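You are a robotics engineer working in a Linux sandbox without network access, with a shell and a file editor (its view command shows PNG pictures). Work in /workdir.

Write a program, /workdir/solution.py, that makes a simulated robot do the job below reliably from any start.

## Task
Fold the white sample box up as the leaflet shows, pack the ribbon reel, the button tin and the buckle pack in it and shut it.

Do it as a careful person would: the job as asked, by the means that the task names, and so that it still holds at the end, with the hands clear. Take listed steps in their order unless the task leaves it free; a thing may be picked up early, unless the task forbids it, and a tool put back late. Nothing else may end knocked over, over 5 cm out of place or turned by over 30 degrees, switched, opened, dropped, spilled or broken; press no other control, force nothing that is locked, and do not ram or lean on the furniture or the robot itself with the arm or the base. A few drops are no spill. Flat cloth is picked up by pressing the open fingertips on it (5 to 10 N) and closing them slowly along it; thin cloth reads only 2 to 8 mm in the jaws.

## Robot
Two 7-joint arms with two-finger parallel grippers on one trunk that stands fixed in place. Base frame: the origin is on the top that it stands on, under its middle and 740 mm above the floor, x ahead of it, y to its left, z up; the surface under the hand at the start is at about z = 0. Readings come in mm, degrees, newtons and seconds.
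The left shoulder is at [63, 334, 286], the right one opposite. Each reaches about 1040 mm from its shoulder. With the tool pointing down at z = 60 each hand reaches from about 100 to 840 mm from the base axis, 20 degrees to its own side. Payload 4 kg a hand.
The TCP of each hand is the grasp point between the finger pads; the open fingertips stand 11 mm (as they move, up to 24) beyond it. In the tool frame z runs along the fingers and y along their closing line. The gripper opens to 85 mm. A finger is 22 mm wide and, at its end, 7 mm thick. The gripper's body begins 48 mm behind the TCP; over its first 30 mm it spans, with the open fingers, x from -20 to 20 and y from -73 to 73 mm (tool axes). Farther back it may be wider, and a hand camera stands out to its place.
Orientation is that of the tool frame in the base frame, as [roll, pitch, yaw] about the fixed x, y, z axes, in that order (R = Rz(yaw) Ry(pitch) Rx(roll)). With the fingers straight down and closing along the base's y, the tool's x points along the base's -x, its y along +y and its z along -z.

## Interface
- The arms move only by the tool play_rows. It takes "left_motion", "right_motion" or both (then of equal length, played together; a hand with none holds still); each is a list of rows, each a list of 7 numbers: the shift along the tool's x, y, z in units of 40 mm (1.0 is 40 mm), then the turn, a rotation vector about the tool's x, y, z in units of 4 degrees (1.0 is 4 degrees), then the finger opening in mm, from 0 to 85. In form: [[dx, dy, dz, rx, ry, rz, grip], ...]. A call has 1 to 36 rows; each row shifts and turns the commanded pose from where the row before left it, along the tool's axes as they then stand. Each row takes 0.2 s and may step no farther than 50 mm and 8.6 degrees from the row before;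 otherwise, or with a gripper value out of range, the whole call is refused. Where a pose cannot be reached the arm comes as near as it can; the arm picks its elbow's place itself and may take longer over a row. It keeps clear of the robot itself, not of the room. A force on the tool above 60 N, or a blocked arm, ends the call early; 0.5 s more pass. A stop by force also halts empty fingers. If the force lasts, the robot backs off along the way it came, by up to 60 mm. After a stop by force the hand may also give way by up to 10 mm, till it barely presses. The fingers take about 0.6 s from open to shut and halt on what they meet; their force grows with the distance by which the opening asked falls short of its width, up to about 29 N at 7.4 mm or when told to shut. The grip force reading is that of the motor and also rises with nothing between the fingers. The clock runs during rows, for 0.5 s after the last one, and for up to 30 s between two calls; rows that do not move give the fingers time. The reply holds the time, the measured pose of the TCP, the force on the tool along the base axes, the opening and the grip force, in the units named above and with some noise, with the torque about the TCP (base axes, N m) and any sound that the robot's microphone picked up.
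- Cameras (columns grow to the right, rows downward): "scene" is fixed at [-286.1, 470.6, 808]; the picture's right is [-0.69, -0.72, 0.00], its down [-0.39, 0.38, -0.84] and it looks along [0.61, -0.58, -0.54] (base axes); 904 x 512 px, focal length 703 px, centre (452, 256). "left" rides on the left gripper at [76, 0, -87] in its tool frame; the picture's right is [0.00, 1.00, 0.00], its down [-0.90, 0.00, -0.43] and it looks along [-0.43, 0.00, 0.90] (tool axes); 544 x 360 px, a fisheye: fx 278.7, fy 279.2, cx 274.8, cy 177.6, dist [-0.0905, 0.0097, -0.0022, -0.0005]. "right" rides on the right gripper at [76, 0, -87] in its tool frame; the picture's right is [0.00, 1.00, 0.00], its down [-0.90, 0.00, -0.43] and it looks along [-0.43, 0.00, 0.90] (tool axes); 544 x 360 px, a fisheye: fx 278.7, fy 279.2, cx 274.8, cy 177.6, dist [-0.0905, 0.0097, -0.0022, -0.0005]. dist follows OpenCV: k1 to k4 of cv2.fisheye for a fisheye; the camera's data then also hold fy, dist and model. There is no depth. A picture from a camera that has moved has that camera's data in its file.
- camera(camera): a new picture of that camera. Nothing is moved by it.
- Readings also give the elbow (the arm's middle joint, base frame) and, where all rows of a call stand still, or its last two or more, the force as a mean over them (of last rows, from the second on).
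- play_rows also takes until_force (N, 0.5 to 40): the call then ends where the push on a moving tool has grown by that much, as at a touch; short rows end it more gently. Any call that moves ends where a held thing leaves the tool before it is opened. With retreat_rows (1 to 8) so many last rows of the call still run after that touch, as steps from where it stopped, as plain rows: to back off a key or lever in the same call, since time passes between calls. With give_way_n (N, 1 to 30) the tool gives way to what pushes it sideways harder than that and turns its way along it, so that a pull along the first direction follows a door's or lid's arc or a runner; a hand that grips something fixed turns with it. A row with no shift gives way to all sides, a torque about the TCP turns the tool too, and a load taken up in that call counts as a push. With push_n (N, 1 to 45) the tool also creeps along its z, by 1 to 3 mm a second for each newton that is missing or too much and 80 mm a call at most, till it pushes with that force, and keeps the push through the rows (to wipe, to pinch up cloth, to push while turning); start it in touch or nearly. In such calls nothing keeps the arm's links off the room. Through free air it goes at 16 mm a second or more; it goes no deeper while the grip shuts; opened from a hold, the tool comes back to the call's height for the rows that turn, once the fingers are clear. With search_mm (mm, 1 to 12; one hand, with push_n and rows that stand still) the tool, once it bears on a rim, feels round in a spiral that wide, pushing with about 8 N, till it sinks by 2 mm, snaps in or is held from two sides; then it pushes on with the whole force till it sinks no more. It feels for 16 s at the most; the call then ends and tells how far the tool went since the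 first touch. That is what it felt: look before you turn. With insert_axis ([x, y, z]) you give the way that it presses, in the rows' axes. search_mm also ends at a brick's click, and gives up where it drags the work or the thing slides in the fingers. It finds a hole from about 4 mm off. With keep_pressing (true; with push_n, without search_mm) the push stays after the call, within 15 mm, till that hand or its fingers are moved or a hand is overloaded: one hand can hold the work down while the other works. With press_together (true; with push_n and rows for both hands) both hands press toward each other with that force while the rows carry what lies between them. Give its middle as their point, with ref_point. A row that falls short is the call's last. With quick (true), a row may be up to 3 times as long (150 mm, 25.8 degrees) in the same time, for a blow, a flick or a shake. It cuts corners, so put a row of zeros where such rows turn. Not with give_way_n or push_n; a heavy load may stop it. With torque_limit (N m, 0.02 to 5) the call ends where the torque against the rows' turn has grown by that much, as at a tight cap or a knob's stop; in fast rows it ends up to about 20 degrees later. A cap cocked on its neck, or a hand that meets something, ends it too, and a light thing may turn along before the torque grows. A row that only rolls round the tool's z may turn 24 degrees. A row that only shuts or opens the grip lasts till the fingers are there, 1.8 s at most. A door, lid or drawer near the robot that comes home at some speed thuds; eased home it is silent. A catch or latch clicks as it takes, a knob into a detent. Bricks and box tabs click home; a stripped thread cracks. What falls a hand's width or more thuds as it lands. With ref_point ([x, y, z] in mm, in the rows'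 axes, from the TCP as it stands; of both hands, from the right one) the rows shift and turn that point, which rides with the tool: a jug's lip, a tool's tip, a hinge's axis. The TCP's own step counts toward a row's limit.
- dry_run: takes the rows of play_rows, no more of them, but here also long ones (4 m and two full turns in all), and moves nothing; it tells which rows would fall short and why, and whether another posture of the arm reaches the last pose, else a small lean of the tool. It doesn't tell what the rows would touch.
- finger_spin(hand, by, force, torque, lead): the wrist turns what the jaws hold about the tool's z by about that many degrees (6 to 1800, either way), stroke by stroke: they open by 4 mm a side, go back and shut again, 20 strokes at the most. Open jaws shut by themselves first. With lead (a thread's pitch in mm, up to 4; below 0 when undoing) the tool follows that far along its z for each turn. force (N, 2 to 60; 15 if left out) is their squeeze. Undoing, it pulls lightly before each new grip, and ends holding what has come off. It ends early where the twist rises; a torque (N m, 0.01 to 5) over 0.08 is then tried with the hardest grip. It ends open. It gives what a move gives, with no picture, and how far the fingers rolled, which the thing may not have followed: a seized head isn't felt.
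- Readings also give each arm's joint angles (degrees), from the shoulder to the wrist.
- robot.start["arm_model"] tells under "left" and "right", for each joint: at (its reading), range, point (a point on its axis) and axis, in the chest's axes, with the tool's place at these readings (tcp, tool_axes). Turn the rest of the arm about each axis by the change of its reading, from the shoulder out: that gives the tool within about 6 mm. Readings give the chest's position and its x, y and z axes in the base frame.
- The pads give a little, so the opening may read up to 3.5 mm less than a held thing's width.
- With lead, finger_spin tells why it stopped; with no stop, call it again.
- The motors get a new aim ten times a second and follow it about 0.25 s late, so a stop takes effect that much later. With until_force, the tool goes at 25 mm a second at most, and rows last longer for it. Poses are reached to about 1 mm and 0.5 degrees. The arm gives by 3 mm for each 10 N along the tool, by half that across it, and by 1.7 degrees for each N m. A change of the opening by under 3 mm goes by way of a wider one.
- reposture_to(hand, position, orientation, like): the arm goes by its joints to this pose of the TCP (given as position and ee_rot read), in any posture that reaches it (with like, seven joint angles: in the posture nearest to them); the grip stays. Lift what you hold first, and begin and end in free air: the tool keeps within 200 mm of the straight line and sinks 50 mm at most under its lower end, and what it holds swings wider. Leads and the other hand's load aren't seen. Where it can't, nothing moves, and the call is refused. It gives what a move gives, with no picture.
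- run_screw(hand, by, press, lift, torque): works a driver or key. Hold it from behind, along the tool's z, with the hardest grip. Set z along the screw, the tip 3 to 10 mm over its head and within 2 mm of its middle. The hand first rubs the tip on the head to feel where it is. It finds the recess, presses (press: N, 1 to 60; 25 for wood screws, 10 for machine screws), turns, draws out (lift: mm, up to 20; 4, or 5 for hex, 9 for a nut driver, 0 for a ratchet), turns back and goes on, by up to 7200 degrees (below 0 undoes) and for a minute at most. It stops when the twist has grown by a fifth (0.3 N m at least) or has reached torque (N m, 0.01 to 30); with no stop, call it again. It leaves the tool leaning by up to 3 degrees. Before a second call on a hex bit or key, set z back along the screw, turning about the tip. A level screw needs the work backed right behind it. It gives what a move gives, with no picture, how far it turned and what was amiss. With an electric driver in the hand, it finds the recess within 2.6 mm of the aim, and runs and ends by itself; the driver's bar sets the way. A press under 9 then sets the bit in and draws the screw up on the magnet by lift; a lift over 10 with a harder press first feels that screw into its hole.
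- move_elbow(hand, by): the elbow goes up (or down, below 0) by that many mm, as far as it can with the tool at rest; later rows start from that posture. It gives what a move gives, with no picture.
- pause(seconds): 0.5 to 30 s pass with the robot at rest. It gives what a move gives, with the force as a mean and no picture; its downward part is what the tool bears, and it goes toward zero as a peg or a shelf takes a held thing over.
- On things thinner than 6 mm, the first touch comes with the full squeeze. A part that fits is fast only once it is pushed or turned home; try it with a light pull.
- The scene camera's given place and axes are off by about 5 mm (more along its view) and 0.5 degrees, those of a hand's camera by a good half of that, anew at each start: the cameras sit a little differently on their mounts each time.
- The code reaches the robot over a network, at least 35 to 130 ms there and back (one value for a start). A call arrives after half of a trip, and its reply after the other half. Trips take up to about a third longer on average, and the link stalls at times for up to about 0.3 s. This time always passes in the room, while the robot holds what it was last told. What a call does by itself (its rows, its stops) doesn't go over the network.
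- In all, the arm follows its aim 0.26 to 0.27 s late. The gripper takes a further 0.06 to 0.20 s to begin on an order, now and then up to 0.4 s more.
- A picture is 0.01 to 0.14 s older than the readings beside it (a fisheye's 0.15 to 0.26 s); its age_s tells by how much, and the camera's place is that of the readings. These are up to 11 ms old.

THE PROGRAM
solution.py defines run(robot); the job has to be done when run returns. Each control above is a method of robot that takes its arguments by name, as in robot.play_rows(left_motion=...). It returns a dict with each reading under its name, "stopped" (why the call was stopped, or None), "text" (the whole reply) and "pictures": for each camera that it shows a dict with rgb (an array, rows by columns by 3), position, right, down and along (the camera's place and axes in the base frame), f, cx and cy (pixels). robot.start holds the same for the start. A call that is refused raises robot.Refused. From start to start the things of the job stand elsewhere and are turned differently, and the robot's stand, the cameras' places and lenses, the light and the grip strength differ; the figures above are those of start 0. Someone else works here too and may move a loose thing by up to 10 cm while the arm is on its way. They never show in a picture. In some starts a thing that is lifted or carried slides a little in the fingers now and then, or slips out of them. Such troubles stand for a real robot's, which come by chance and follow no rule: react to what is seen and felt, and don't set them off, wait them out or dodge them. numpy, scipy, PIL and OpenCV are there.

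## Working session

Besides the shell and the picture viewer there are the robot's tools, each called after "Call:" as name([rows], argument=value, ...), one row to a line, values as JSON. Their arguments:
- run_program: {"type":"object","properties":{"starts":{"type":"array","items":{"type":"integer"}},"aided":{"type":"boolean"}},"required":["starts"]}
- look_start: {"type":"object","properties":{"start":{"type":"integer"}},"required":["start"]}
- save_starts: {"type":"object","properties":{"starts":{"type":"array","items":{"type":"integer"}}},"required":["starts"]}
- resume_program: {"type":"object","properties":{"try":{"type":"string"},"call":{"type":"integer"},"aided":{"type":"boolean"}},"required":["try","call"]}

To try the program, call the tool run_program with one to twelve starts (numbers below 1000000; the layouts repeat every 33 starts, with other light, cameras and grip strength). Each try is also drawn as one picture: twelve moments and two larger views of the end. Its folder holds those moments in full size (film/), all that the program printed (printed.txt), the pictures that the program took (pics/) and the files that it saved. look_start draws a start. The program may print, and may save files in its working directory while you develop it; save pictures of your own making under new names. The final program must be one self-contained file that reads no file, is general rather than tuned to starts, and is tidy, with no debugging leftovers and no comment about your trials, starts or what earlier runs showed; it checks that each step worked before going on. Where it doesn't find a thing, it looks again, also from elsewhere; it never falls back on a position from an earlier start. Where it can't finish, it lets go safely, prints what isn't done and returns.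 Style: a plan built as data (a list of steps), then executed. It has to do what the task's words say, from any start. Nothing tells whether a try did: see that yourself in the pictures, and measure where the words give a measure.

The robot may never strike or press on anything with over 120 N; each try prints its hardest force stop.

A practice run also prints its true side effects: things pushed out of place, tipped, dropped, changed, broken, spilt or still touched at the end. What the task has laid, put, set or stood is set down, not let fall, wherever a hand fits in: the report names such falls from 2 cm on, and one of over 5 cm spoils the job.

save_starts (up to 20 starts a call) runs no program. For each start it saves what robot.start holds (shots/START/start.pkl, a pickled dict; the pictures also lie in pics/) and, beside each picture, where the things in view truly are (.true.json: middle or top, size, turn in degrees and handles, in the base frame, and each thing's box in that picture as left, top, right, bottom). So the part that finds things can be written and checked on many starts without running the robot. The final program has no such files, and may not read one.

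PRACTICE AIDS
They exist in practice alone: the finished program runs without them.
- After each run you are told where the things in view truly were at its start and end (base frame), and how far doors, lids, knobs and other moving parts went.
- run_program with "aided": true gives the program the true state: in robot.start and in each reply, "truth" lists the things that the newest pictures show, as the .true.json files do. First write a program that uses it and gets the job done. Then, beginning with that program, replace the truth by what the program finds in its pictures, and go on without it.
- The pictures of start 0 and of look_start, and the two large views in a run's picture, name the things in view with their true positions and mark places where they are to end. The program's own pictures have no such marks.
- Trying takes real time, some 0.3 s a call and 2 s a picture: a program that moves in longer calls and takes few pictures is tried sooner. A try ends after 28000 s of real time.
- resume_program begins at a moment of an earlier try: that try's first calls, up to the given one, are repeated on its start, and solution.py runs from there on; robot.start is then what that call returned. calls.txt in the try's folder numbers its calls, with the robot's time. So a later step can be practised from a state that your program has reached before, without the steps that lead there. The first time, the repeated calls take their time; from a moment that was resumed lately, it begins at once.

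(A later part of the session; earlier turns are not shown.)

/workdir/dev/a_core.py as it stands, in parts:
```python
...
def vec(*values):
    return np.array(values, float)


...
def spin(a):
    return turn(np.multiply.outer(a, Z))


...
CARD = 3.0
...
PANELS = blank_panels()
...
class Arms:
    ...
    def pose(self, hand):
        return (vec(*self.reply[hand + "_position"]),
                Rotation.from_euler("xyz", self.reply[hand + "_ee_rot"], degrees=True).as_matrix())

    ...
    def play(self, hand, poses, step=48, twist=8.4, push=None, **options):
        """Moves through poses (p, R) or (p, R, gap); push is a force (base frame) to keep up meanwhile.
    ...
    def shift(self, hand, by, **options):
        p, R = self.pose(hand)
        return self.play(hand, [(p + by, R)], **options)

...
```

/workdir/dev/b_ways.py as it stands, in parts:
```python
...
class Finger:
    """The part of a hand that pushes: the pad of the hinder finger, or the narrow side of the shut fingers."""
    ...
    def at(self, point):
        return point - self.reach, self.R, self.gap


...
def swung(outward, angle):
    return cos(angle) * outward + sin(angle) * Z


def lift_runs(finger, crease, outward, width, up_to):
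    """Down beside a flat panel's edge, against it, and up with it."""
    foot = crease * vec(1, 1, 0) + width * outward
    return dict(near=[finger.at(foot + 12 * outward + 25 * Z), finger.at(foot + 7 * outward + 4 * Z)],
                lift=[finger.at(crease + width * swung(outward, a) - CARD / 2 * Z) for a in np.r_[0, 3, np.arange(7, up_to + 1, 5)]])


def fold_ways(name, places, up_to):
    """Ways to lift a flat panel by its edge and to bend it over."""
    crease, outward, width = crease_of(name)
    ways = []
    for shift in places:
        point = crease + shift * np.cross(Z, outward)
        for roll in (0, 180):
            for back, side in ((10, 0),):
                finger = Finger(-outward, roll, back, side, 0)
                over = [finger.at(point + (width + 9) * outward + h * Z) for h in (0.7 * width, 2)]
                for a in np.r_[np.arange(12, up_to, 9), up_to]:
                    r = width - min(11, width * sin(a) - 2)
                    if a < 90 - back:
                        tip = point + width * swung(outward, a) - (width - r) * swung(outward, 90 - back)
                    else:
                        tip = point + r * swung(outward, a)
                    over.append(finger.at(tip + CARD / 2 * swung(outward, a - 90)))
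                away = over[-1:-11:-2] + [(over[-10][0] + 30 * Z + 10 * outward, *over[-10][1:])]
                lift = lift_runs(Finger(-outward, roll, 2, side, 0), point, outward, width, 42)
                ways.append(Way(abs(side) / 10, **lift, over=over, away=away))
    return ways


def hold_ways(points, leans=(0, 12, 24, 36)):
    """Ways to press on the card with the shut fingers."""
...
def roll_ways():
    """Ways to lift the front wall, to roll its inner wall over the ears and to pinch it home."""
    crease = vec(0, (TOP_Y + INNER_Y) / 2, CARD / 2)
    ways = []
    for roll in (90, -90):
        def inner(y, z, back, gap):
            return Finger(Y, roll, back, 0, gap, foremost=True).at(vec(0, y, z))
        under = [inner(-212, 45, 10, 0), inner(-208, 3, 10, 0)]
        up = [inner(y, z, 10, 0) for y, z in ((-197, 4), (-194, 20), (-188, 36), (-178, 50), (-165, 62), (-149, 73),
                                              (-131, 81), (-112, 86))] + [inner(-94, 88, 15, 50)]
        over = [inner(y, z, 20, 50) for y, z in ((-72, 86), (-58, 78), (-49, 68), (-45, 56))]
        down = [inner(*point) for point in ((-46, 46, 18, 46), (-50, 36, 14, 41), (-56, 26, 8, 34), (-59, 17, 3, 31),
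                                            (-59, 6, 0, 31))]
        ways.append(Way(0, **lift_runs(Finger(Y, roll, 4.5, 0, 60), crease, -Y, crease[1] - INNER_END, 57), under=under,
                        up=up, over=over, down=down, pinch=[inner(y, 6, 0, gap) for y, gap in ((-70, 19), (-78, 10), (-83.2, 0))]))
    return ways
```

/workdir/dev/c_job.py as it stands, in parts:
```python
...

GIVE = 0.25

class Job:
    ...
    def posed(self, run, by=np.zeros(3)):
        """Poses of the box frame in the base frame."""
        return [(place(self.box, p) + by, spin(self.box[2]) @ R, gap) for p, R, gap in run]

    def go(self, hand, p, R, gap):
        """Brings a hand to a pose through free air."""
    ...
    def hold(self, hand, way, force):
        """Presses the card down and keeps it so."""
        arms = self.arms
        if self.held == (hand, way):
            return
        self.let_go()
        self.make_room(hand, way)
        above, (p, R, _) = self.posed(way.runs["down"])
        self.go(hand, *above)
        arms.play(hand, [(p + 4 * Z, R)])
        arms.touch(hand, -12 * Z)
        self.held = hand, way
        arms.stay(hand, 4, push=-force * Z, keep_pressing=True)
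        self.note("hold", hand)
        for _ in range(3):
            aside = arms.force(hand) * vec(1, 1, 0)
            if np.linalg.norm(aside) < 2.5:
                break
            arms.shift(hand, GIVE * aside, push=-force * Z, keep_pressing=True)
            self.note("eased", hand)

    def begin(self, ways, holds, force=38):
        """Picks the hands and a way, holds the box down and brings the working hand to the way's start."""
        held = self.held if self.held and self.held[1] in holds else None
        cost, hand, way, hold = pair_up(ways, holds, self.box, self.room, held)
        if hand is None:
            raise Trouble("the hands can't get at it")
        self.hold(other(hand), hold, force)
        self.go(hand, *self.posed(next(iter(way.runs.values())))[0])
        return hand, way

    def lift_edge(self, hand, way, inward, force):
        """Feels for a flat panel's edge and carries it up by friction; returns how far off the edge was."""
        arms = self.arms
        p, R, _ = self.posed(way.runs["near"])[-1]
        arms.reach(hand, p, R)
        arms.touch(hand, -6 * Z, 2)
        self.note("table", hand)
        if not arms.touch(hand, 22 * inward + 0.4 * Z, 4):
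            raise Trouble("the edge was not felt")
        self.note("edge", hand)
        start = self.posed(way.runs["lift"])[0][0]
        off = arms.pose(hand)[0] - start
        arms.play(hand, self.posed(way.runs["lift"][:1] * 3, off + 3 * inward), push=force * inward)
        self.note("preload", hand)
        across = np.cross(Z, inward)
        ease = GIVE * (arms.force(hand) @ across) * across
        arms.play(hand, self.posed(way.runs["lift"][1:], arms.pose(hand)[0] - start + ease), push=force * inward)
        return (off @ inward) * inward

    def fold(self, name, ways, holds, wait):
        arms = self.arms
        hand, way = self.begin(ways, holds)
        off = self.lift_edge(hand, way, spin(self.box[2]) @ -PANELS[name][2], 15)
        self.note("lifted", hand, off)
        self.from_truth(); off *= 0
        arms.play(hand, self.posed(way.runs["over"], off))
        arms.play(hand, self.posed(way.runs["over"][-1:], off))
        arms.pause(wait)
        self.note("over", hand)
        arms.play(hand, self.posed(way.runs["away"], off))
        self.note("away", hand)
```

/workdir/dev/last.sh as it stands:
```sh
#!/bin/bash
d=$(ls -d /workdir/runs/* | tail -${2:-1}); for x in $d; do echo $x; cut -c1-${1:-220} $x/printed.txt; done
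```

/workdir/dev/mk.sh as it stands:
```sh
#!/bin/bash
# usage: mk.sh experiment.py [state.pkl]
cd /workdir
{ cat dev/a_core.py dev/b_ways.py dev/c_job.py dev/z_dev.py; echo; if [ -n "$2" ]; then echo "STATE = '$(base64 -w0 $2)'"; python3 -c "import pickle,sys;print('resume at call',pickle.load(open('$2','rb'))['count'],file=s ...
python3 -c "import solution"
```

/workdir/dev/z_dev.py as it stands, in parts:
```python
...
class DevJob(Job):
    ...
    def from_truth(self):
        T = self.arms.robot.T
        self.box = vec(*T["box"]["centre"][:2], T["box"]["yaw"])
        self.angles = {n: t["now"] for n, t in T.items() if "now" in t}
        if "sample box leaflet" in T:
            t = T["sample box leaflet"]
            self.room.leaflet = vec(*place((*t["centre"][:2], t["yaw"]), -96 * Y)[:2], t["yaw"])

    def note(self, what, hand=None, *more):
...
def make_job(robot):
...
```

```bash
cd /workdir; dev/last.sh 200 2 | grep -v -E "table|edge"
```

```text
/workdir/runs/034_start25
[5 t8] hold left tcp[ 1.3 51.2 26. ] F[-1.9 11.9 29.6] H[-1.9 11.9 29.6] | 506 -288 29  
[6 t8] eased left tcp[ 1.2 51.3 25.9] F[-1.6 10.6 32.1] H[-1.6 10.6 32.1] | 506 -288 29  
[7 t9] eased left tcp[ 1.3 51.4 25.8] F[-0.3  7.9 35.2] H[-0.3  7.9 35.2] | 506 -288 29  
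[8 t10] eased left tcp[ 1.3 51.6 25.8] F[-1.4  4.  36.1] H[-1.4  4.  36.1] | 506 -288 29  
[15 t23] preload right tcp[156.8 -41.5  27.6] F[13.  -2.2  0. ] H[-0.2  3.5 35.5] | 505 -289 29  rs=3
[16 t25] lifted right tcp[127.5 -41.7  59.3] F[-1.   1.   0.2] H[-1.8  5.6 36.7] [ 2.   1.1 -0. ] | 504 -289 28  rs=6
   STOP 17 stopped in row 4 (right hand): the force on the tool passed its limit at 60 N (the readings are from after the stop); the commanded pose is now the measured one
[19 t33] over right tcp[ 72.9 -38.9  39.1] F[-0.4 -0.7  0.5] H[-1.   0.7  3.2] | 464 -297 21  
[20 t35] away right tcp[130.4 -43.4  90.6] F[-1.   1.1 -0.2] H[-0.6 -0.9  2.8] | 464 -297 21  
Traceback (most recent call last):
  File "solution.py", line 907, in run
    sides(job); ears(job); front(job); wings(job)
    ~~~~~^^^^^
  File "solution.py", line 832, in sides
    job.fold(name, ways, clear_of(holds, card[card[:, 2] > 8], 4), 4)
    ~~~~~~~~^^^^^^^^^^^^^^^^^^^^^^^^^^^^^^^^^^^^^^^^^^^^^^^^^^^^^^^^^
  File "solution.py", line 733, in fold
    hand, way = self.begin(ways, holds)
                ~~~~~~~~~~^^^^^^^^^^^^^
  File "solution.py", line 707, in begin
    raise Trouble("the hands can't get at it")
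<run_path>.Trouble: the hands can't get at it
/workdir/runs/034_start58
[4 t6] hold left tcp[ 0.1 51.8 26. ] F[-0.9 11.7 27.8] H[-0.9 11.7 27.8] | 506 -288 29  
[5 t6] eased left tcp[ 0.1 52.  25.9] F[-1.4  8.6 31.6] H[-1.4  8.6 31.6] | 506 -288 29  
[6 t7] eased left tcp[ 0.1 52.2 25.8] F[-1.7  5.8 34.9] H[-1.7  5.8 34.9] | 506 -288 29  
[7 t8] eased left tcp[ 0.2 52.3 25.8] F[-1.   4.6 36.2] H[-1.   4.6 36.2] | 506 -288 29  
[14 t21] preload right tcp[156.9 -41.2  28.4] F[13.1 -2.7  0.3] H[-2.2  5.  37.6] | 505 -289 29  rs=5
[15 t23] lifted right tcp[128.2 -40.8  59.3] F[ 0.  -1.   0.9] H[-1.6  5.7 36.9] [-0.3 -0.2  0. ] | 504 -289 28  rs=7
[18 t33] over right tcp[ 73.4 -39.4  37.8] F[ 5.4  1.1 15.1] H[-2.9  5.2 36.3] | 504 -289 28  rbe=-76 rs=160 rfe=-77
[19 t36] away right tcp[121.8 -41.8  81.5] F[-1.2 -0.1 -0.3] H[-2.6  4.9 36.4] | 504 -290 28  rbe=-41 rs=92 rfe=-41
[26 t49] preload right tcp[-156.4  -40.    24.3] F[-13.   -3.4   3.2] H[-2.7  4.9 36.5] | 505 -289 29  
[27 t51] lifted right tcp[-123.9  -41.1   59.3] F[-0.  -0.1 -0.8] H[ 0.5  4.  37. ] [-4.8 -2.6 -0. ] | 508 -288 29  ls=2
   STOP 28 stopped in row 4 (right hand): the force on the tool passed its limit at 60 N (the readings are from after the stop); the commanded pose is now the measured one
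[30 t59] over right tcp[-74.2 -40.   37.5] F[-0.  -0.1  0. ] H[ 1.3 -0.1  2.6] | 514 -283 31  
[31 t61] away right tcp[-128.1  -39.9   94.6] F[ 0.3  0.7 -1. ] H[ 2.  -0.3  2.5] | 514 -283 31  
=== saved sides at call 31
[36 t72] hold left tcp[ 4.  50.3 28. ] F[-0.3  7.4 18.9] H[-0.3  7.4 18.9] | 514 -284 31  
[37 t73] eased left tcp[ 4.  50.3 28. ] F[ 0.   5.2 19.5] H[ 0.   5.2 19.5] | 514 -284 31  
[38 t73] eased left tcp[ 4.  50.4 28. ] F[-0.4  1.3 19.2] H[-0.4  1.3 19.2] | 514 -284 31  
[42 t89] away right tcp[-115.8 -111.5   91.5] F[ 0.6 -0.1  0.4] H[-0.9  2.  19.5] | 514 -284 31  
[46 t101] away right tcp[  61.1 -114.9   90.8] F[ 0.6 -0.9 -0.5] H[-1.1  2.1 20.6] | 514 -284 31  rs=90 rfe=84
[52 t115] hold left tcp[-49.4   6.2  28.5] F[-1.1  7.4 17.9] H[-1.1  7.4 17.9] | 515 -285 31  
[53 t116] eased left tcp[-49.4   6.3  28.5] F[ 0.4  4.9 17.5] H[ 0.4  4.9 17.5] | 515 -285 31  
[54 t117] eased left tcp[-49.4   6.3  28.5] F[ 1.   2.  18.6] H[ 1.   2.  18.6] | 515 -285 31  
[58 t130] away right tcp[ 63.3 115.5  90.3] F[-0.7  0.6  0.9] H[ 0.8  2.8 19.6] | 515 -285 31  rbe=86
[65 t146] hold left tcp[50.   5.6 27.7] F[-0.6  7.3 17.6] H[-0.6  7.3 17.6] | 516 -287 31  
[66 t147] eased left tcp[50.   5.8 27.7] F[-0.2  3.7 17.2] H[-0.2  3.7 17.2] | 516 -287 31  
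[67 t148] eased left tcp[50.1  5.9 27.6] F[-0.3  0.9 18.9] H[-0.3  0.9 18.9] | 516 -287 31  
[71 t159] away right tcp[-114.5  115.7   91.5] F[ 0.7 -1.1 -0.3] H[-0.1  3.  19.8] | 516 -287 31  
=== saved ears at call 71
[77 t168] hold left tcp[ 3.6 56.3 28.7] F[-0.4 11.2 30. ] H[-0.4 11.2 30. ] | 517 -287 31  
[78 t169] eased left tcp[ 3.6 56.4 28.6] F[-1.4  7.8 32.5] H[-1.4  7.8 32.5] | 517 -288 31  
[79 t170] eased left tcp[ 3.6 56.5 28.6] F[-2.1  6.8 35.4] H[-2.1  6.8 35.4] | 517 -288 31  
[80 t170] eased left tcp[ 3.6 56.6 28.6] F[-0.   2.5 34.6] H[-0.   2.5 34.6] | 517 -288 31  
[87 t182] preload right tcp[   1.4 -146.9   24.6] F[0.2 0.3 0.2] H[ 1.3  4.  35.9] | 517 -288 31  
[88 t185] lifted right tcp[  1.1 -53.4  66.3] F[0.4 0.6 0.2] H[ 0.3  3.3 37.3] | 517 -288 31  
[89 t188] up right tcp[   0.8 -115.3  110.1] F[-0.   0.4  0. ] H[-0.9  4.1 38.3] | 517 -288 31  
=== saved up at call 89
[90 t189] up right tcp[  -0.6 -124.8  102. ] F[-0.1 -1.2  0.1] H[ 0.1  4.2 37. ] 49.9 0.0 | 517 -288 31  
[91 t194] down right tcp[  0.2 -74.3  28.9] F[ 0.4 -0.6  0.4] H[-0.1  3.6 37.6] 30.7 0.0 | 517 -288 31  
[92 t196] pinch right tcp[  0.  -83.8  30.3] F[-0.  -0.2  0.4] H[-0.2  4.2 36.7] 0.0 29.2 | 517 -288 31  
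[93 t197] open right tcp[  0.2 -83.6  29.5] F[ 0.1 -0.3 -0.4] H[-0.3  4.6 38.3] 30.0 0.0 | 517 -288 31  
[94 t198] free right tcp[ -0.9 -82.8  90.7] F[-0.4  0.3  0.1] H[ 0.9  3.8 37.4] 30.0 0.0 | 517 -288 31  
=== saved front at call 94
[97 t201] top right tcp[  0.  -75.7  70.9] F[-0.1 -0.7 -0.6] H[-0.1  3.5 37.2] 0.0 28.4 | 517 -288 31  
[98 t203] press 10 right tcp[  0.3 -75.9  37.7] F[ 0.   0.8 -0.1] H[-0.2  4.2 37.7] 0.0 28.6 | 517 -288 31  
[99 t206] press 20 right tcp[  0.7 -76.   26.4] F[-6.4  3.7 20.5] H[ 0.1  3.9 36.9] 0.0 25.5 | 517 -288 31  
[100 t208] press 30 right tcp[  0.7 -76.   26.4] F[-8.   3.8 28. ] H[-0.   3.1 37.4] 0.0 25.6 | 517 -288 31  
[101 t210] press 45 right tcp[  0.8 -76.1  26.2] F[-12.1   8.4  44.3] H[-0.   3.4 37.3] 0.0 25.8 | 518 -288 31  
[102 t211] free right tcp[  0.3 -76.7  32.6] F[ 0.4 -0.   0.2] H[ 0.6  3.6 37.8] 0.0 28.8 | 518 -288 31  
=== saved pressed at call 102
[108 t223] hold right tcp[ 53.3 214.9  27.4] F[-10.3  -1.6  38.6] H[-10.3  -1.6  38.6] | 514 -277 31  
[109 t224] eased right tcp[ 53.2 214.8  27.4] F[-7.   0.9 37. ] H[-7.   0.9 37. ] | 514 -277 31  
[110 t224] eased right tcp[ 53.  214.8  27.5] F[-3.3 -0.6 36.7] H[-3.3 -0.6 36.7] | 514 -277 31  
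[111 t225] eased right tcp[ 53.  214.8  27.5] F[-3.7 -1.1 37. ] H[-3.7 -1.1 37. ] | 514 -277 31  
[116 t234] preload left tcp[-39.8 336.9  27.2] F[0.7 0.9 2.1] H[-4.3 -0.3 37.6] | 514 -277 31  
[117 t236] lifted left tcp[-40.  273.6  54.6] F[ 0.9 -0.4  0.4] H[-3.  -0.4 37.5] [ 0.5 -0.9  0. ] | 514 -277 31  
[120 t247] over left tcp[-40.1 278.8  31.4] F[ 0.5  0.4 -0.3] H[-3.   1.4 39.3] | 514 -277 31  
[121 t249] away left tcp[-39.  325.8  85.9] F[ 0.3 -0.2  0.2] H[-2.8 -0.3 39. ] | 514 -277 31  
[127 t262] hold right tcp[-50.2 220.2  27.3] F[-6.3 -3.8 37.9] H[-6.3 -3.8 37.9] | 514 -277 31  
[128 t263] eased right tcp[-50.4 220.2  27.3] F[-3.8 -1.8 36.8] H[-3.8 -1.8 36.8] | 514 -277 31  
[129 t264] eased right tcp[-50.4 220.1  27.3] F[-2.5 -0.  36.4] H[-2.5 -0.  36.4] | 514 -277 31  
[135 t271] preload left tcp[145.5 231.7  23.3] F[13.1 -2.4 -0.2] H[-1.1 -0.6 36.4] | 514 -277 31  rw=3
[136 t274] lifted left tcp[134.1 232.1  51.7] F[10.9 -0.1  3.3] H[-2.6 -1.4 36.8] [ 1.9  1.1 -0. ] | 514 -277 31  rw=45
[139 t284] over left tcp[ 73.4 231.6  31. ] F[ 0.6 -0.1 -0.8] H[-2.6  0.4 36.2] | 514 -277 31  rw=10
[140 t286] away left tcp[116.7 231.1  81.8] F[ 0.   0.2 -0.9] H[-1.8  0.1 36.5] | 514 -277 31  
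[146 t296] hold right tcp[  0.2 164.8  25.9] F[-9.1 -1.  38.3] H[-9.1 -1.  38.3] | 514 -277 31  
[147 t297] eased right tcp[  0.1 164.9  25.9] F[-5.8  0.3 35.1] H[-5.8  0.3 35.1] | 514 -277 31  
[148 t298] eased right tcp[  0.1 164.9  25.9] F[-5.2 -0.4 38.1] H[-5.2 -0.4 38.1] | 514 -277 31  
[149 t298] eased right tcp[  0.  164.8  25.9] F[-1.6 -0.5 36.8] H[-1.6 -0.5 36.8] | 514 -277 31  
[156 t312] preload left tcp[-146.3  256.4   25.3] F[-12.4   1.6   0.3] H[ 0.5 -0.2 36.9] | 514 -277 31  
[157 t315] lifted left tcp[-133.2  257.    53.1] F[-10.6   2.3   3.1] H[ 2.5 -0.2 37.8] [-3.7 -2.2 -0. ] | 514 -277 30  lw=41
[160 t325] over left tcp[-73.1 256.   31.4] F[0.1 0.3 0.3] H[ 1.5  0.5 37.2] | 514 -277 30  lw=9
[161 t327] away left tcp[-117.3  255.6   83.6] F[ 0.1  0.6 -0.7] H[ 1.6  0.4 37.5] | 514 -277 30  
=== saved wings at call 161
```

```bash
cd /workdir; python3 - <<'EOF'
p='dev/b_ways.py'; s=open(p).read()
s=s.replace('''        for roll in (0, 180):
            for back, side in ((10, 0),):
                finger = Finger(-outward, roll, back, side, 0)
''','''        for roll in (90, -90):
            for back, side in ((10, 0),):
                finger = Finger(-outward, roll, back, side, 36)
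''')
s=s.replace("Finger(-outward, roll, 2, side, 0), point, outward, width, 42)","Finger(-outward, roll, 4.5, side, 60), point, outward, width, 42)")
a=s.index("    return dict(near=[finger.at(foot + 12"); b=s.index("def fold_ways")
s=s[:a]+'''    angles = np.r_[0, 0, 4, np.arange(10, up_to - 3, 8), up_to]
    radii = width - np.r_[0, np.interp(angles[1:], (0, 30), (FEED[0], FEED[1]))]
    return dict(near=[finger.at(foot + 12 * outward + 25 * Z), finger.at(foot + 7 * outward + 4 * Z)],
                lift=[finger.at(crease + r * swung(outward, a) - CARD / 2 * Z) for a, r in zip(angles, radii)])


FEED = [3.5, 5.5]


'''+s[b:]
open(p,'w').write(s)

p='dev/c_job.py'; s=open(p).read()
s=s.replace("GIVE = 0.25","GIVE = 0.6")
s=s.replace('''        self.note("hold", hand)\n''','').replace('''            self.note("eased", hand)\n''','')
a=s.index("        start = self.posed(way.runs[\"lift\"])[0][0]"); b=s.index("        return (off @ inward)")
s=s[:a]+'''        off = arms.pose(hand)[0] - self.posed(way.runs["lift"])[0][0]
        arms.play(hand, self.posed(way.runs["lift"][1:], off))
'''+s[b:]
s=s.replace('''        self.go(hand, *self.posed(next(iter(way.runs.values())))[0])
''','''        self.from_truth()
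        self.go(hand, *self.posed(next(iter(way.runs.values())))[0])
''')
open(p,'w').write(s)
EOF
cat > dev/x2.py <<'EOF'
def run(robot):
    job = make_job(robot); job.from_truth(); arms = job.arms
    floor = hold_ways([vec(x, y, CARD) for x, y in ((0, 0), (0, 50), (0, -50), (-45, 0), (45, 0))])
    lid = hold_ways([vec(x, y, CARD) for x, y in ((0, 220), (0, 170), (0, 265), (-45, 220), (45, 220))])
    for name, holds in (("right side", floor), ("left side", floor), ("flap", lid), ("right wing", lid), ("left wing", lid)):
        job.from_truth()
        ways = fold_ways(name, (0, -25, 25), 170)
        hand, way = job.begin(ways, holds)
        off = job.lift_edge(hand, way, spin(job.box[2]) @ -PANELS[name][2], 15)
        job.note("lifted " + name, hand, off)
        arms.play(hand, job.posed(way.runs["over"][:1], off))
        job.note("rest", hand)
        arms.shift(hand, 40 * Z)
EOF
dev/mk.sh x2.py
```

```text
(no output)
```

Call:
run_program(starts=[25,29], aided=true)

```text
start 25: the program ran to its end; ended at 106 s after 73 calls; force stops 0; side effects: trim box lid is still touched; picture: runs/035_start25/film.png
truly, at the start (base frame, mm): white sample box middle [504.0, -284.0, 2.0], turned 29.0 degrees; ribbon reel middle [742.0, -441.0, 19.0], turned 125.0 degrees; white sample box inside top [503.0, -283.0, 3.0], turned 29.0 degrees; button tin middle [673.0, -490.0, 18.0], turned 125.0 degrees; buckle pack middle [593.0, -547.0, 18.0], turned 125.0 degrees; sample box leaflet middle [249.0, -569.0, 133.0], turned 148.0 degrees; white sample box right lid wing middle [493.0, -36.0, 2.0], turned to 0.0 degrees (shut 90.0, open 0.0); white sample box right back ear middle [556.0, -127.0, 2.0], turned to 0.0 degrees (shut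 90.0, open 0.0); white sample box left front ear middle [452.0, -442.0, 2.0], turned to -0.0 degrees (shut 90.0, open 0.0); white sample box left side middle [397.0, -344.0, 2.0], turned to 0.0 degrees (shut 90.0, open 0.0); white sample box lid middle [397.0, -93.0, 2.0], turned to 0.0 degrees (shut 90.0, open 0.0); white sample box back wall middle [449.0, -186.0, 2.0], turned to -0.0 degrees (shut 90.0, open 0.0); white sample box lid flap middle [347.0, -3.0, 2.0], turned to 0.0 degrees (shut 90.0, open 0.0); white sample box front wall middle [559.0, -383.0, 2.0], turned to -0.0 degrees (shut 90.0, open 0.0); white sample box wall top middle [573.0, -408.0, 2.0], turned to -0.0 degrees (shut 90.0, open 0.0); white sample box right side middle [611.0, -225.0, 2.0], turned to 0.0 degrees (shut 90.0, open 0.0)
truly, at the end (base frame, mm): white sample box middle [494.0, -277.0, 2.0], turned 30.0 degrees; ribbon reel middle [742.0, -441.0, 19.0], turned 125.0 degrees; white sample box inside top [493.0, -275.0, 3.0], turned 30.0 degrees; button tin middle [673.0, -490.0, 18.0], turned 125.0 degrees; buckle pack middle [593.0, -547.0, 18.0], turned 125.0 degrees; white sample box lid middle [386.0, -86.0, 1.0], turned to 0.1 degrees (shut 90.0, open 0.0); white sample box right lid wing middle [482.0, -28.0, 2.0], turned to 0.5 degrees (shut 90.0, open 0.0); white sample box left lid wing middle [287.0, -138.0, 2.0], turned to 0.0 degrees (shut 90.0, open 0.0); white sample box back wall middle [439.0, -179.0, 2.0], turned to -0.1 degrees (shut 90.0, open 0.0); white sample box lid flap middle [336.0, 3.0, 5.0], turned to 10.6 degrees (shut 90.0, open 0.0); white sample box right back ear middle [545.0, -119.0, 2.0], turned to 0.5 degrees (shut 90.0, open 0.0); white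 sample box left back ear middle [333.0, -240.0, 2.0], turned to 0.4 degrees (shut 90.0, open 0.0); white sample box right side middle [600.0, -217.0, 2.0], turned to 0.4 degrees (shut 90.0, open 0.0); white sample box left side middle [388.0, -337.0, 2.0], turned to 0.6 degrees (shut 90.0, open 0.0); white sample box front wall middle [549.0, -374.0, 2.0], turned to 0.3 degrees (shut 90.0, open 0.0); white sample box right front ear middle [656.0, -314.0, 2.0], turned to 0.2 degrees (shut 90.0, open 0.0)
truly, parts that move: white sample box right lid wing turns from 90 (shut) to 0 (open) degrees: 0 at the start, 0 to 1.3 on the way, 0.5 at the end; white sample box right back ear turns from 90 (shut) to 0 (open) degrees: 0 at the start, 0 to 0.6 on the way, 0.5 at the end; white sample box left front ear turns from 90 (shut) to 0 (open) degrees: -0 at the start, -0 to 0.4 on the way, 0.4 at the end; white sample box left side turns from 90 (shut) to 0 (open) degrees: 0 at the start, 0 to 0.7 on the way, 0.6 at the end; white sample box lid turns from 90 (shut) to 0 (open) degrees: 0 at the start, -0.1 to 0.1 on the way, 0.1 at the end; white sample box back wall turns from 90 (shut) to 0 (open) degrees: -0 at the start, -0.1 to 0.2 on the way, -0.1 at the end; white sample box lid flap turns from 90 (shut) to 0 (open) degrees: 0 at the start, 0 to 32.8 on the way, 10.6 at the end; white sample box front wall turns from 90 (shut) to 0 (open) degrees: -0 at the start, -0 to 0.3 on the way, 0.3 at the end
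[12 t17] table right tcp[127.5 -26.6  21.8] F[-0.6  0.1 -0.1] H[ 0.7  0.3 36.2] | 505 -286 29  
[13 t18] edge right tcp[118.8 -27.7  21.4] F[2.1 0.  0.3] H[ 1.3  0.2 35.8] | 505 -286 29  
[14 t20] lifted right side right tcp[101.5 -27.8  53.5] F[-0.6  0.3 -1. ] H[ 0.8  0.9 36.5] [-0.7 -0.4  0. ] | 505 -286 29  
[15 t21] rest right tcp[143.3 -22.3  62. ] F[ 0.3  0.4 -1.4] H[-0.1  0.2 35.3] | 505 -286 29  
[22 t30] table right tcp[-126.2  -23.    21.6] F[-0.1 -0.4  0.2] H[-0.1  0.9 38.4] | 505 -286 29  
[23 t31] edge right tcp[-124.7  -22.9   21.6] F[ 0.3 -1.   0.4] H[ 1.   2.  37.7] | 505 -286 29  
[24 t33] lifted left side right tcp[-107.   -23.    52.9] F[ 0.3 -0.4 -0.4] H[ 1.1  1.  38.3] [-4.4 -2.5 -0. ] | 505 -286 29  
[25 t34] rest right tcp[-149.6  -26.5   62.1] F[-0.  -0.1 -0.2] H[ 0.6  1.5 37.8] | 505 -286 29  
[37 t51] table left tcp[-24.3 321.3  21.8] F[-0.6  1.2 -0.1] H[-0.5 -1.9 35.8] | 494 -276 29  
[38 t52] edge left tcp[-25.4 314.5  21.3] F[-0.9  1.9  0.8] H[-0.5 -1.7 34.6] | 494 -276 29  
[39 t55] lifted flap left tcp[-25.6 305.5  43.7] F[-1.7 10.5  3.3] H[ 0.  -0.8 35.5] [ 0.1 -0.1  0. ] | 494 -276 29  flap=33
[40 t56] rest left tcp[-25.5 332.   57.3] F[-0.6 -0.6 -0.2] H[-0.4 -2.  35.9] | 494 -276 29  flap=11
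[53 t75] table left tcp[109.1 254.4  19.7] F[ 0.7 -0.3 -0.7] H[ 0.3  0.2 37.1] | 494 -276 29  
[54 t76] edge left tcp[104.4 254.6  20.5] F[ 0.7 -0.3 -0.6] H[-0.7  1.3 37.2] | 494 -276 29  
[55 t78] lifted right wing left tcp[ 91.  253.8  43.2] F[-0.7  0.4  0.5] H[ 0.8  0.1 37. ] [ 0.7  0.4 -0. ] | 494 -276 29  
[56 t80] rest left tcp[128.3 258.1  57.3] F[ 0.2  0.9 -0.3] H[-0.3  0.7 38.1] | 494 -276 29  
[69 t100] table left tcp[-111.3  255.6   21.7] F[-0.5 -0.1  0.1] H[-1.   1.  36.9] | 494 -277 30  
[70 t101] edge left tcp[-99.  257.9  24.2] F[1.1 0.3 3. ] H[-1.6  0.5 36.6] | 494 -277 30  
[71 t103] lifted left wing left tcp[-85.9 256.2  45.9] F[ 0.9  0.5 -0.2] H[-0.9  0.8 36.9] [3.9 2.3 0. ] | 494 -277 30  
[72 t105] rest left tcp[-121.8  255.5   55.3] F[0.1 0.6 0.5] H[-2.   0.9 36. ] | 494 -277 30

start 29: the program ran to its end; ended at 131 s after 80 calls; force stops 0; side effects: trim box lid is still touched; picture: runs/035_start29/film.png
truly, at the start (base frame, mm): white sample box middle [521.0, -331.0, 2.0], turned 11.0 degrees; ribbon reel middle [684.0, -570.0, 19.0], turned -46.0 degrees; white sample box inside top [521.0, -329.0, 3.0], turned 11.0 degrees; button tin middle [745.0, -510.0, 18.0], turned -46.0 degrees; buckle pack middle [815.0, -442.0, 18.0], turned -46.0 degrees; white sample box lid flap middle [459.0, -15.0, 2.0], turned to 0.0 degrees (shut 90.0, open 0.0); white sample box left lid wing middle [368.0, -134.0, 2.0], turned to 0.0 degrees (shut 90.0, open 0.0); sample box leaflet middle [279.0, -523.0, 133.0], turned 118.0 degrees; white sample box lid middle [479.0, -115.0, 2.0], turned to -0.0 degrees (shut 90.0, open 0.0); white sample box left front ear middle [423.0, -465.0, 2.0], turned to -0.0 degrees (shut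 90.0, open 0.0); white sample box left side middle [401.0, -354.0, 2.0], turned to 0.0 degrees (shut 90.0, open 0.0); white sample box left back ear middle [380.0, -245.0, 2.0], turned to 0.0 degrees (shut 90.0, open 0.0); white sample box right lid wing middle [588.0, -91.0, 2.0], turned to 0.0 degrees (shut 90.0, open 0.0); white sample box back wall middle [499.0, -220.0, 2.0], turned to -0.0 degrees (shut 90.0, open 0.0); white sample box front wall middle [543.0, -441.0, 2.0], turned to -0.0 degrees (shut 90.0, open 0.0); white sample box wall top middle [548.0, -469.0, 2.0], turned to -0.0 degrees (shut 90.0, open 0.0)
truly, at the end (base frame, mm): white sample box middle [507.0, -299.0, 2.0], turned 12.0 degrees; ribbon reel middle [684.0, -570.0, 19.0], turned -46.0 degrees; white sample box inside top [506.0, -297.0, 3.0], turned 12.0 degrees; button tin middle [745.0, -510.0, 18.0], turned -46.0 degrees; buckle pack middle [815.0, -442.0, 18.0], turned -46.0 degrees; white sample box lid middle [460.0, -85.0, 1.0], turned to 0.1 degrees (shut 90.0, open 0.0); white sample box right lid wing middle [568.0, -58.0, 7.0], turned to 15.4 degrees (shut 90.0, open 0.0); white sample box left lid wing middle [351.0, -105.0, 5.0], turned to 10.1 degrees (shut 90.0, open 0.0); white sample box back wall middle [483.0, -189.0, 2.0], turned to -0.2 degrees (shut 90.0, open 0.0); white sample box lid flap middle [439.0, 15.0, 5.0], turned to 11.1 degrees (shut 90.0, open 0.0); white sample box right back ear middle [602.0, -164.0, 3.0], turned to 0.2 degrees (shut 90.0, open 0.0); white sample box left back ear middle [364.0, -215.0, 2.0], turned to 0.4 degrees (shut 90.0, open 0.0); white sample box right side middle [626.0, -273.0, 3.0], turned to 3.5 degrees (shut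 90.0, open 0.0); white sample box left side middle [387.0, -325.0, 2.0], turned to 0.4 degrees (shut 90.0, open 0.0); white sample box front wall middle [530.0, -409.0, 2.0], turned to 0.1 degrees (shut 90.0, open 0.0); white sample box right front ear middle [649.0, -383.0, 3.0], turned to 0.2 degrees (shut 90.0, open 0.0)
truly, parts that move: white sample box lid flap turns from 90 (shut) to 0 (open) degrees: 0 at the start, 0 to 34 on the way, 11.1 at the end; white sample box left lid wing turns from 90 (shut) to 0 (open) degrees: 0 at the start, 0 to 32.1 on the way, 10.1 at the end; white sample box lid turns from 90 (shut) to 0 (open) degrees: -0 at the start, -0.2 to 0.2 on the way, 0.1 at the end; white sample box left front ear turns from 90 (shut) to 0 (open) degrees: -0 at the start, -0 to 0.4 on the way, 0.3 at the end; white sample box left side turns from 90 (shut) to 0 (open) degrees: 0 at the start, 0 to 0.4 on the way, 0.4 at the end; white sample box left back ear turns from 90 (shut) to 0 (open) degrees: 0 at the start, 0 to 0.4 on the way, 0.4 at the end; white sample box right lid wing turns from 90 (shut) to 0 (open) degrees: 0 at the start, 0 to 39.3 on the way, 15.4 at the end; white sample box back wall turns from 90 (shut) to 0 (open) degrees: -0 at the start, -0.2 to 0.2 on the way, -0.2 at the end
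[10 t14] table right tcp[126.5 -23.9  21.5] F[-0.7  0.5  1.4] H[-3.1  5.7 36.2] | 523 -334 11  
[11 t15] edge right tcp[118.6 -23.5  22.5] F[1.2 0.4 0.4] H[-2.8  5.5 36. ] | 523 -334 11  
[12 t18] lifted right side right tcp[100.9 -22.5  53.7] F[ 0.8 -0.2  0.1] H[-3.   6.4 37.6] [-0.9 -0.2  0. ] | 523 -334 11  rs=3
[13 t19] rest right tcp[141.9 -25.2  62.2] F[-0.   0.5  0.5] H[-3.2  7.  38. ] | 523 -334 11  
[25 t40] table right tcp[-126.   -26.2   21.5] F[0.  0.1 0.3] H[-0.6  3.  34.9] | 506 -316 11  
[26 t41] edge right tcp[-125.1  -26.1   21.7] F[-0.5 -0.1  0. ] H[-3.   3.1 36.1] | 506 -316 11  
[27 t43] lifted left side right tcp[-107.6  -25.    52.9] F[-0.5 -0.4  0.4] H[-1.2  3.1 35.6] [-5.4 -1.1 -0. ] | 506 -316 11  
[28 t44] rest right tcp[-151.6  -23.8   62.9] F[-0.5 -0.6 -1. ] H[-1.3  3.6 37. ] | 506 -316 11  
[41 t67] table left tcp[-25.2 321.2  21.2] F[ 0.2  0.3 -0.2] H[-0.2 -0.7 36. ] | 506 -298 12  
[42 t68] edge left tcp[-25.6 314.7  21.3] F[0.  1.5 0.4] H[ 0.1 -0.3 36.8] | 506 -298 12  
[43 t70] lifted flap left tcp[-25.4 306.3  45. ] F[ 0.2 10.9  1.4] H[-0.  -0.5 37.1] [-0.   0.1 -0. ] | 506 -298 12  flap=34
[44 t72] rest left tcp[-24.9 332.1  58. ] F[ 0.6  0.2 -0.3] H[-0.2 -1.  37.2] | 506 -298 12  flap=11
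[58 t96] table left tcp[110.1 254.7  20.2] F[ 0.3 -0.4 -0.4] H[-1.1  0.2 36.1] | 507 -298 12  
[59 t97] edge left tcp[105.9 255.6  19.3] F[ 0.5  0.7 -0.2] H[-1.6  1.4 36.7] | 507 -298 12  
[60 t99] lifted right wing left tcp[ 96.1 255.8  45.4] F[ 7.9 -2.4  0.5] H[-1.7  0.8 36.1] [ 2.3  0.5 -0. ] | 507 -298 12  rw=39
[61 t100] rest left tcp[124.7 254.3  52. ] F[-0.5  0.   0.2] H[-1.3  0.3 36. ] | 507 -298 12  rw=15
[76 t126] table left tcp[-111.2  255.6   21.6] F[ 0.9 -0.5  1. ] H[-0.2 -0.5 37.2] | 506 -299 12  
[77 t127] edge left tcp[-106.1  256.    21.8] F[-2.1 -0.5 -0.4] H[-0.8  0.7 37.5] | 506 -299 12  
[78 t129] lifted left wing left tcp[-97.7 255.8  43.4] F[-12.1   4.3   1.2] H[-1.3 -0.  38.1] [-2.5 -0.5 -0. ] | 506 -299 12  lw=32
[79 t130] rest left tcp[-122.8  255.7   55.4] F[ 0.7  0.3 -0.2] H[-0.5  0.1 37.7] | 507 -299 12  lw=10
```

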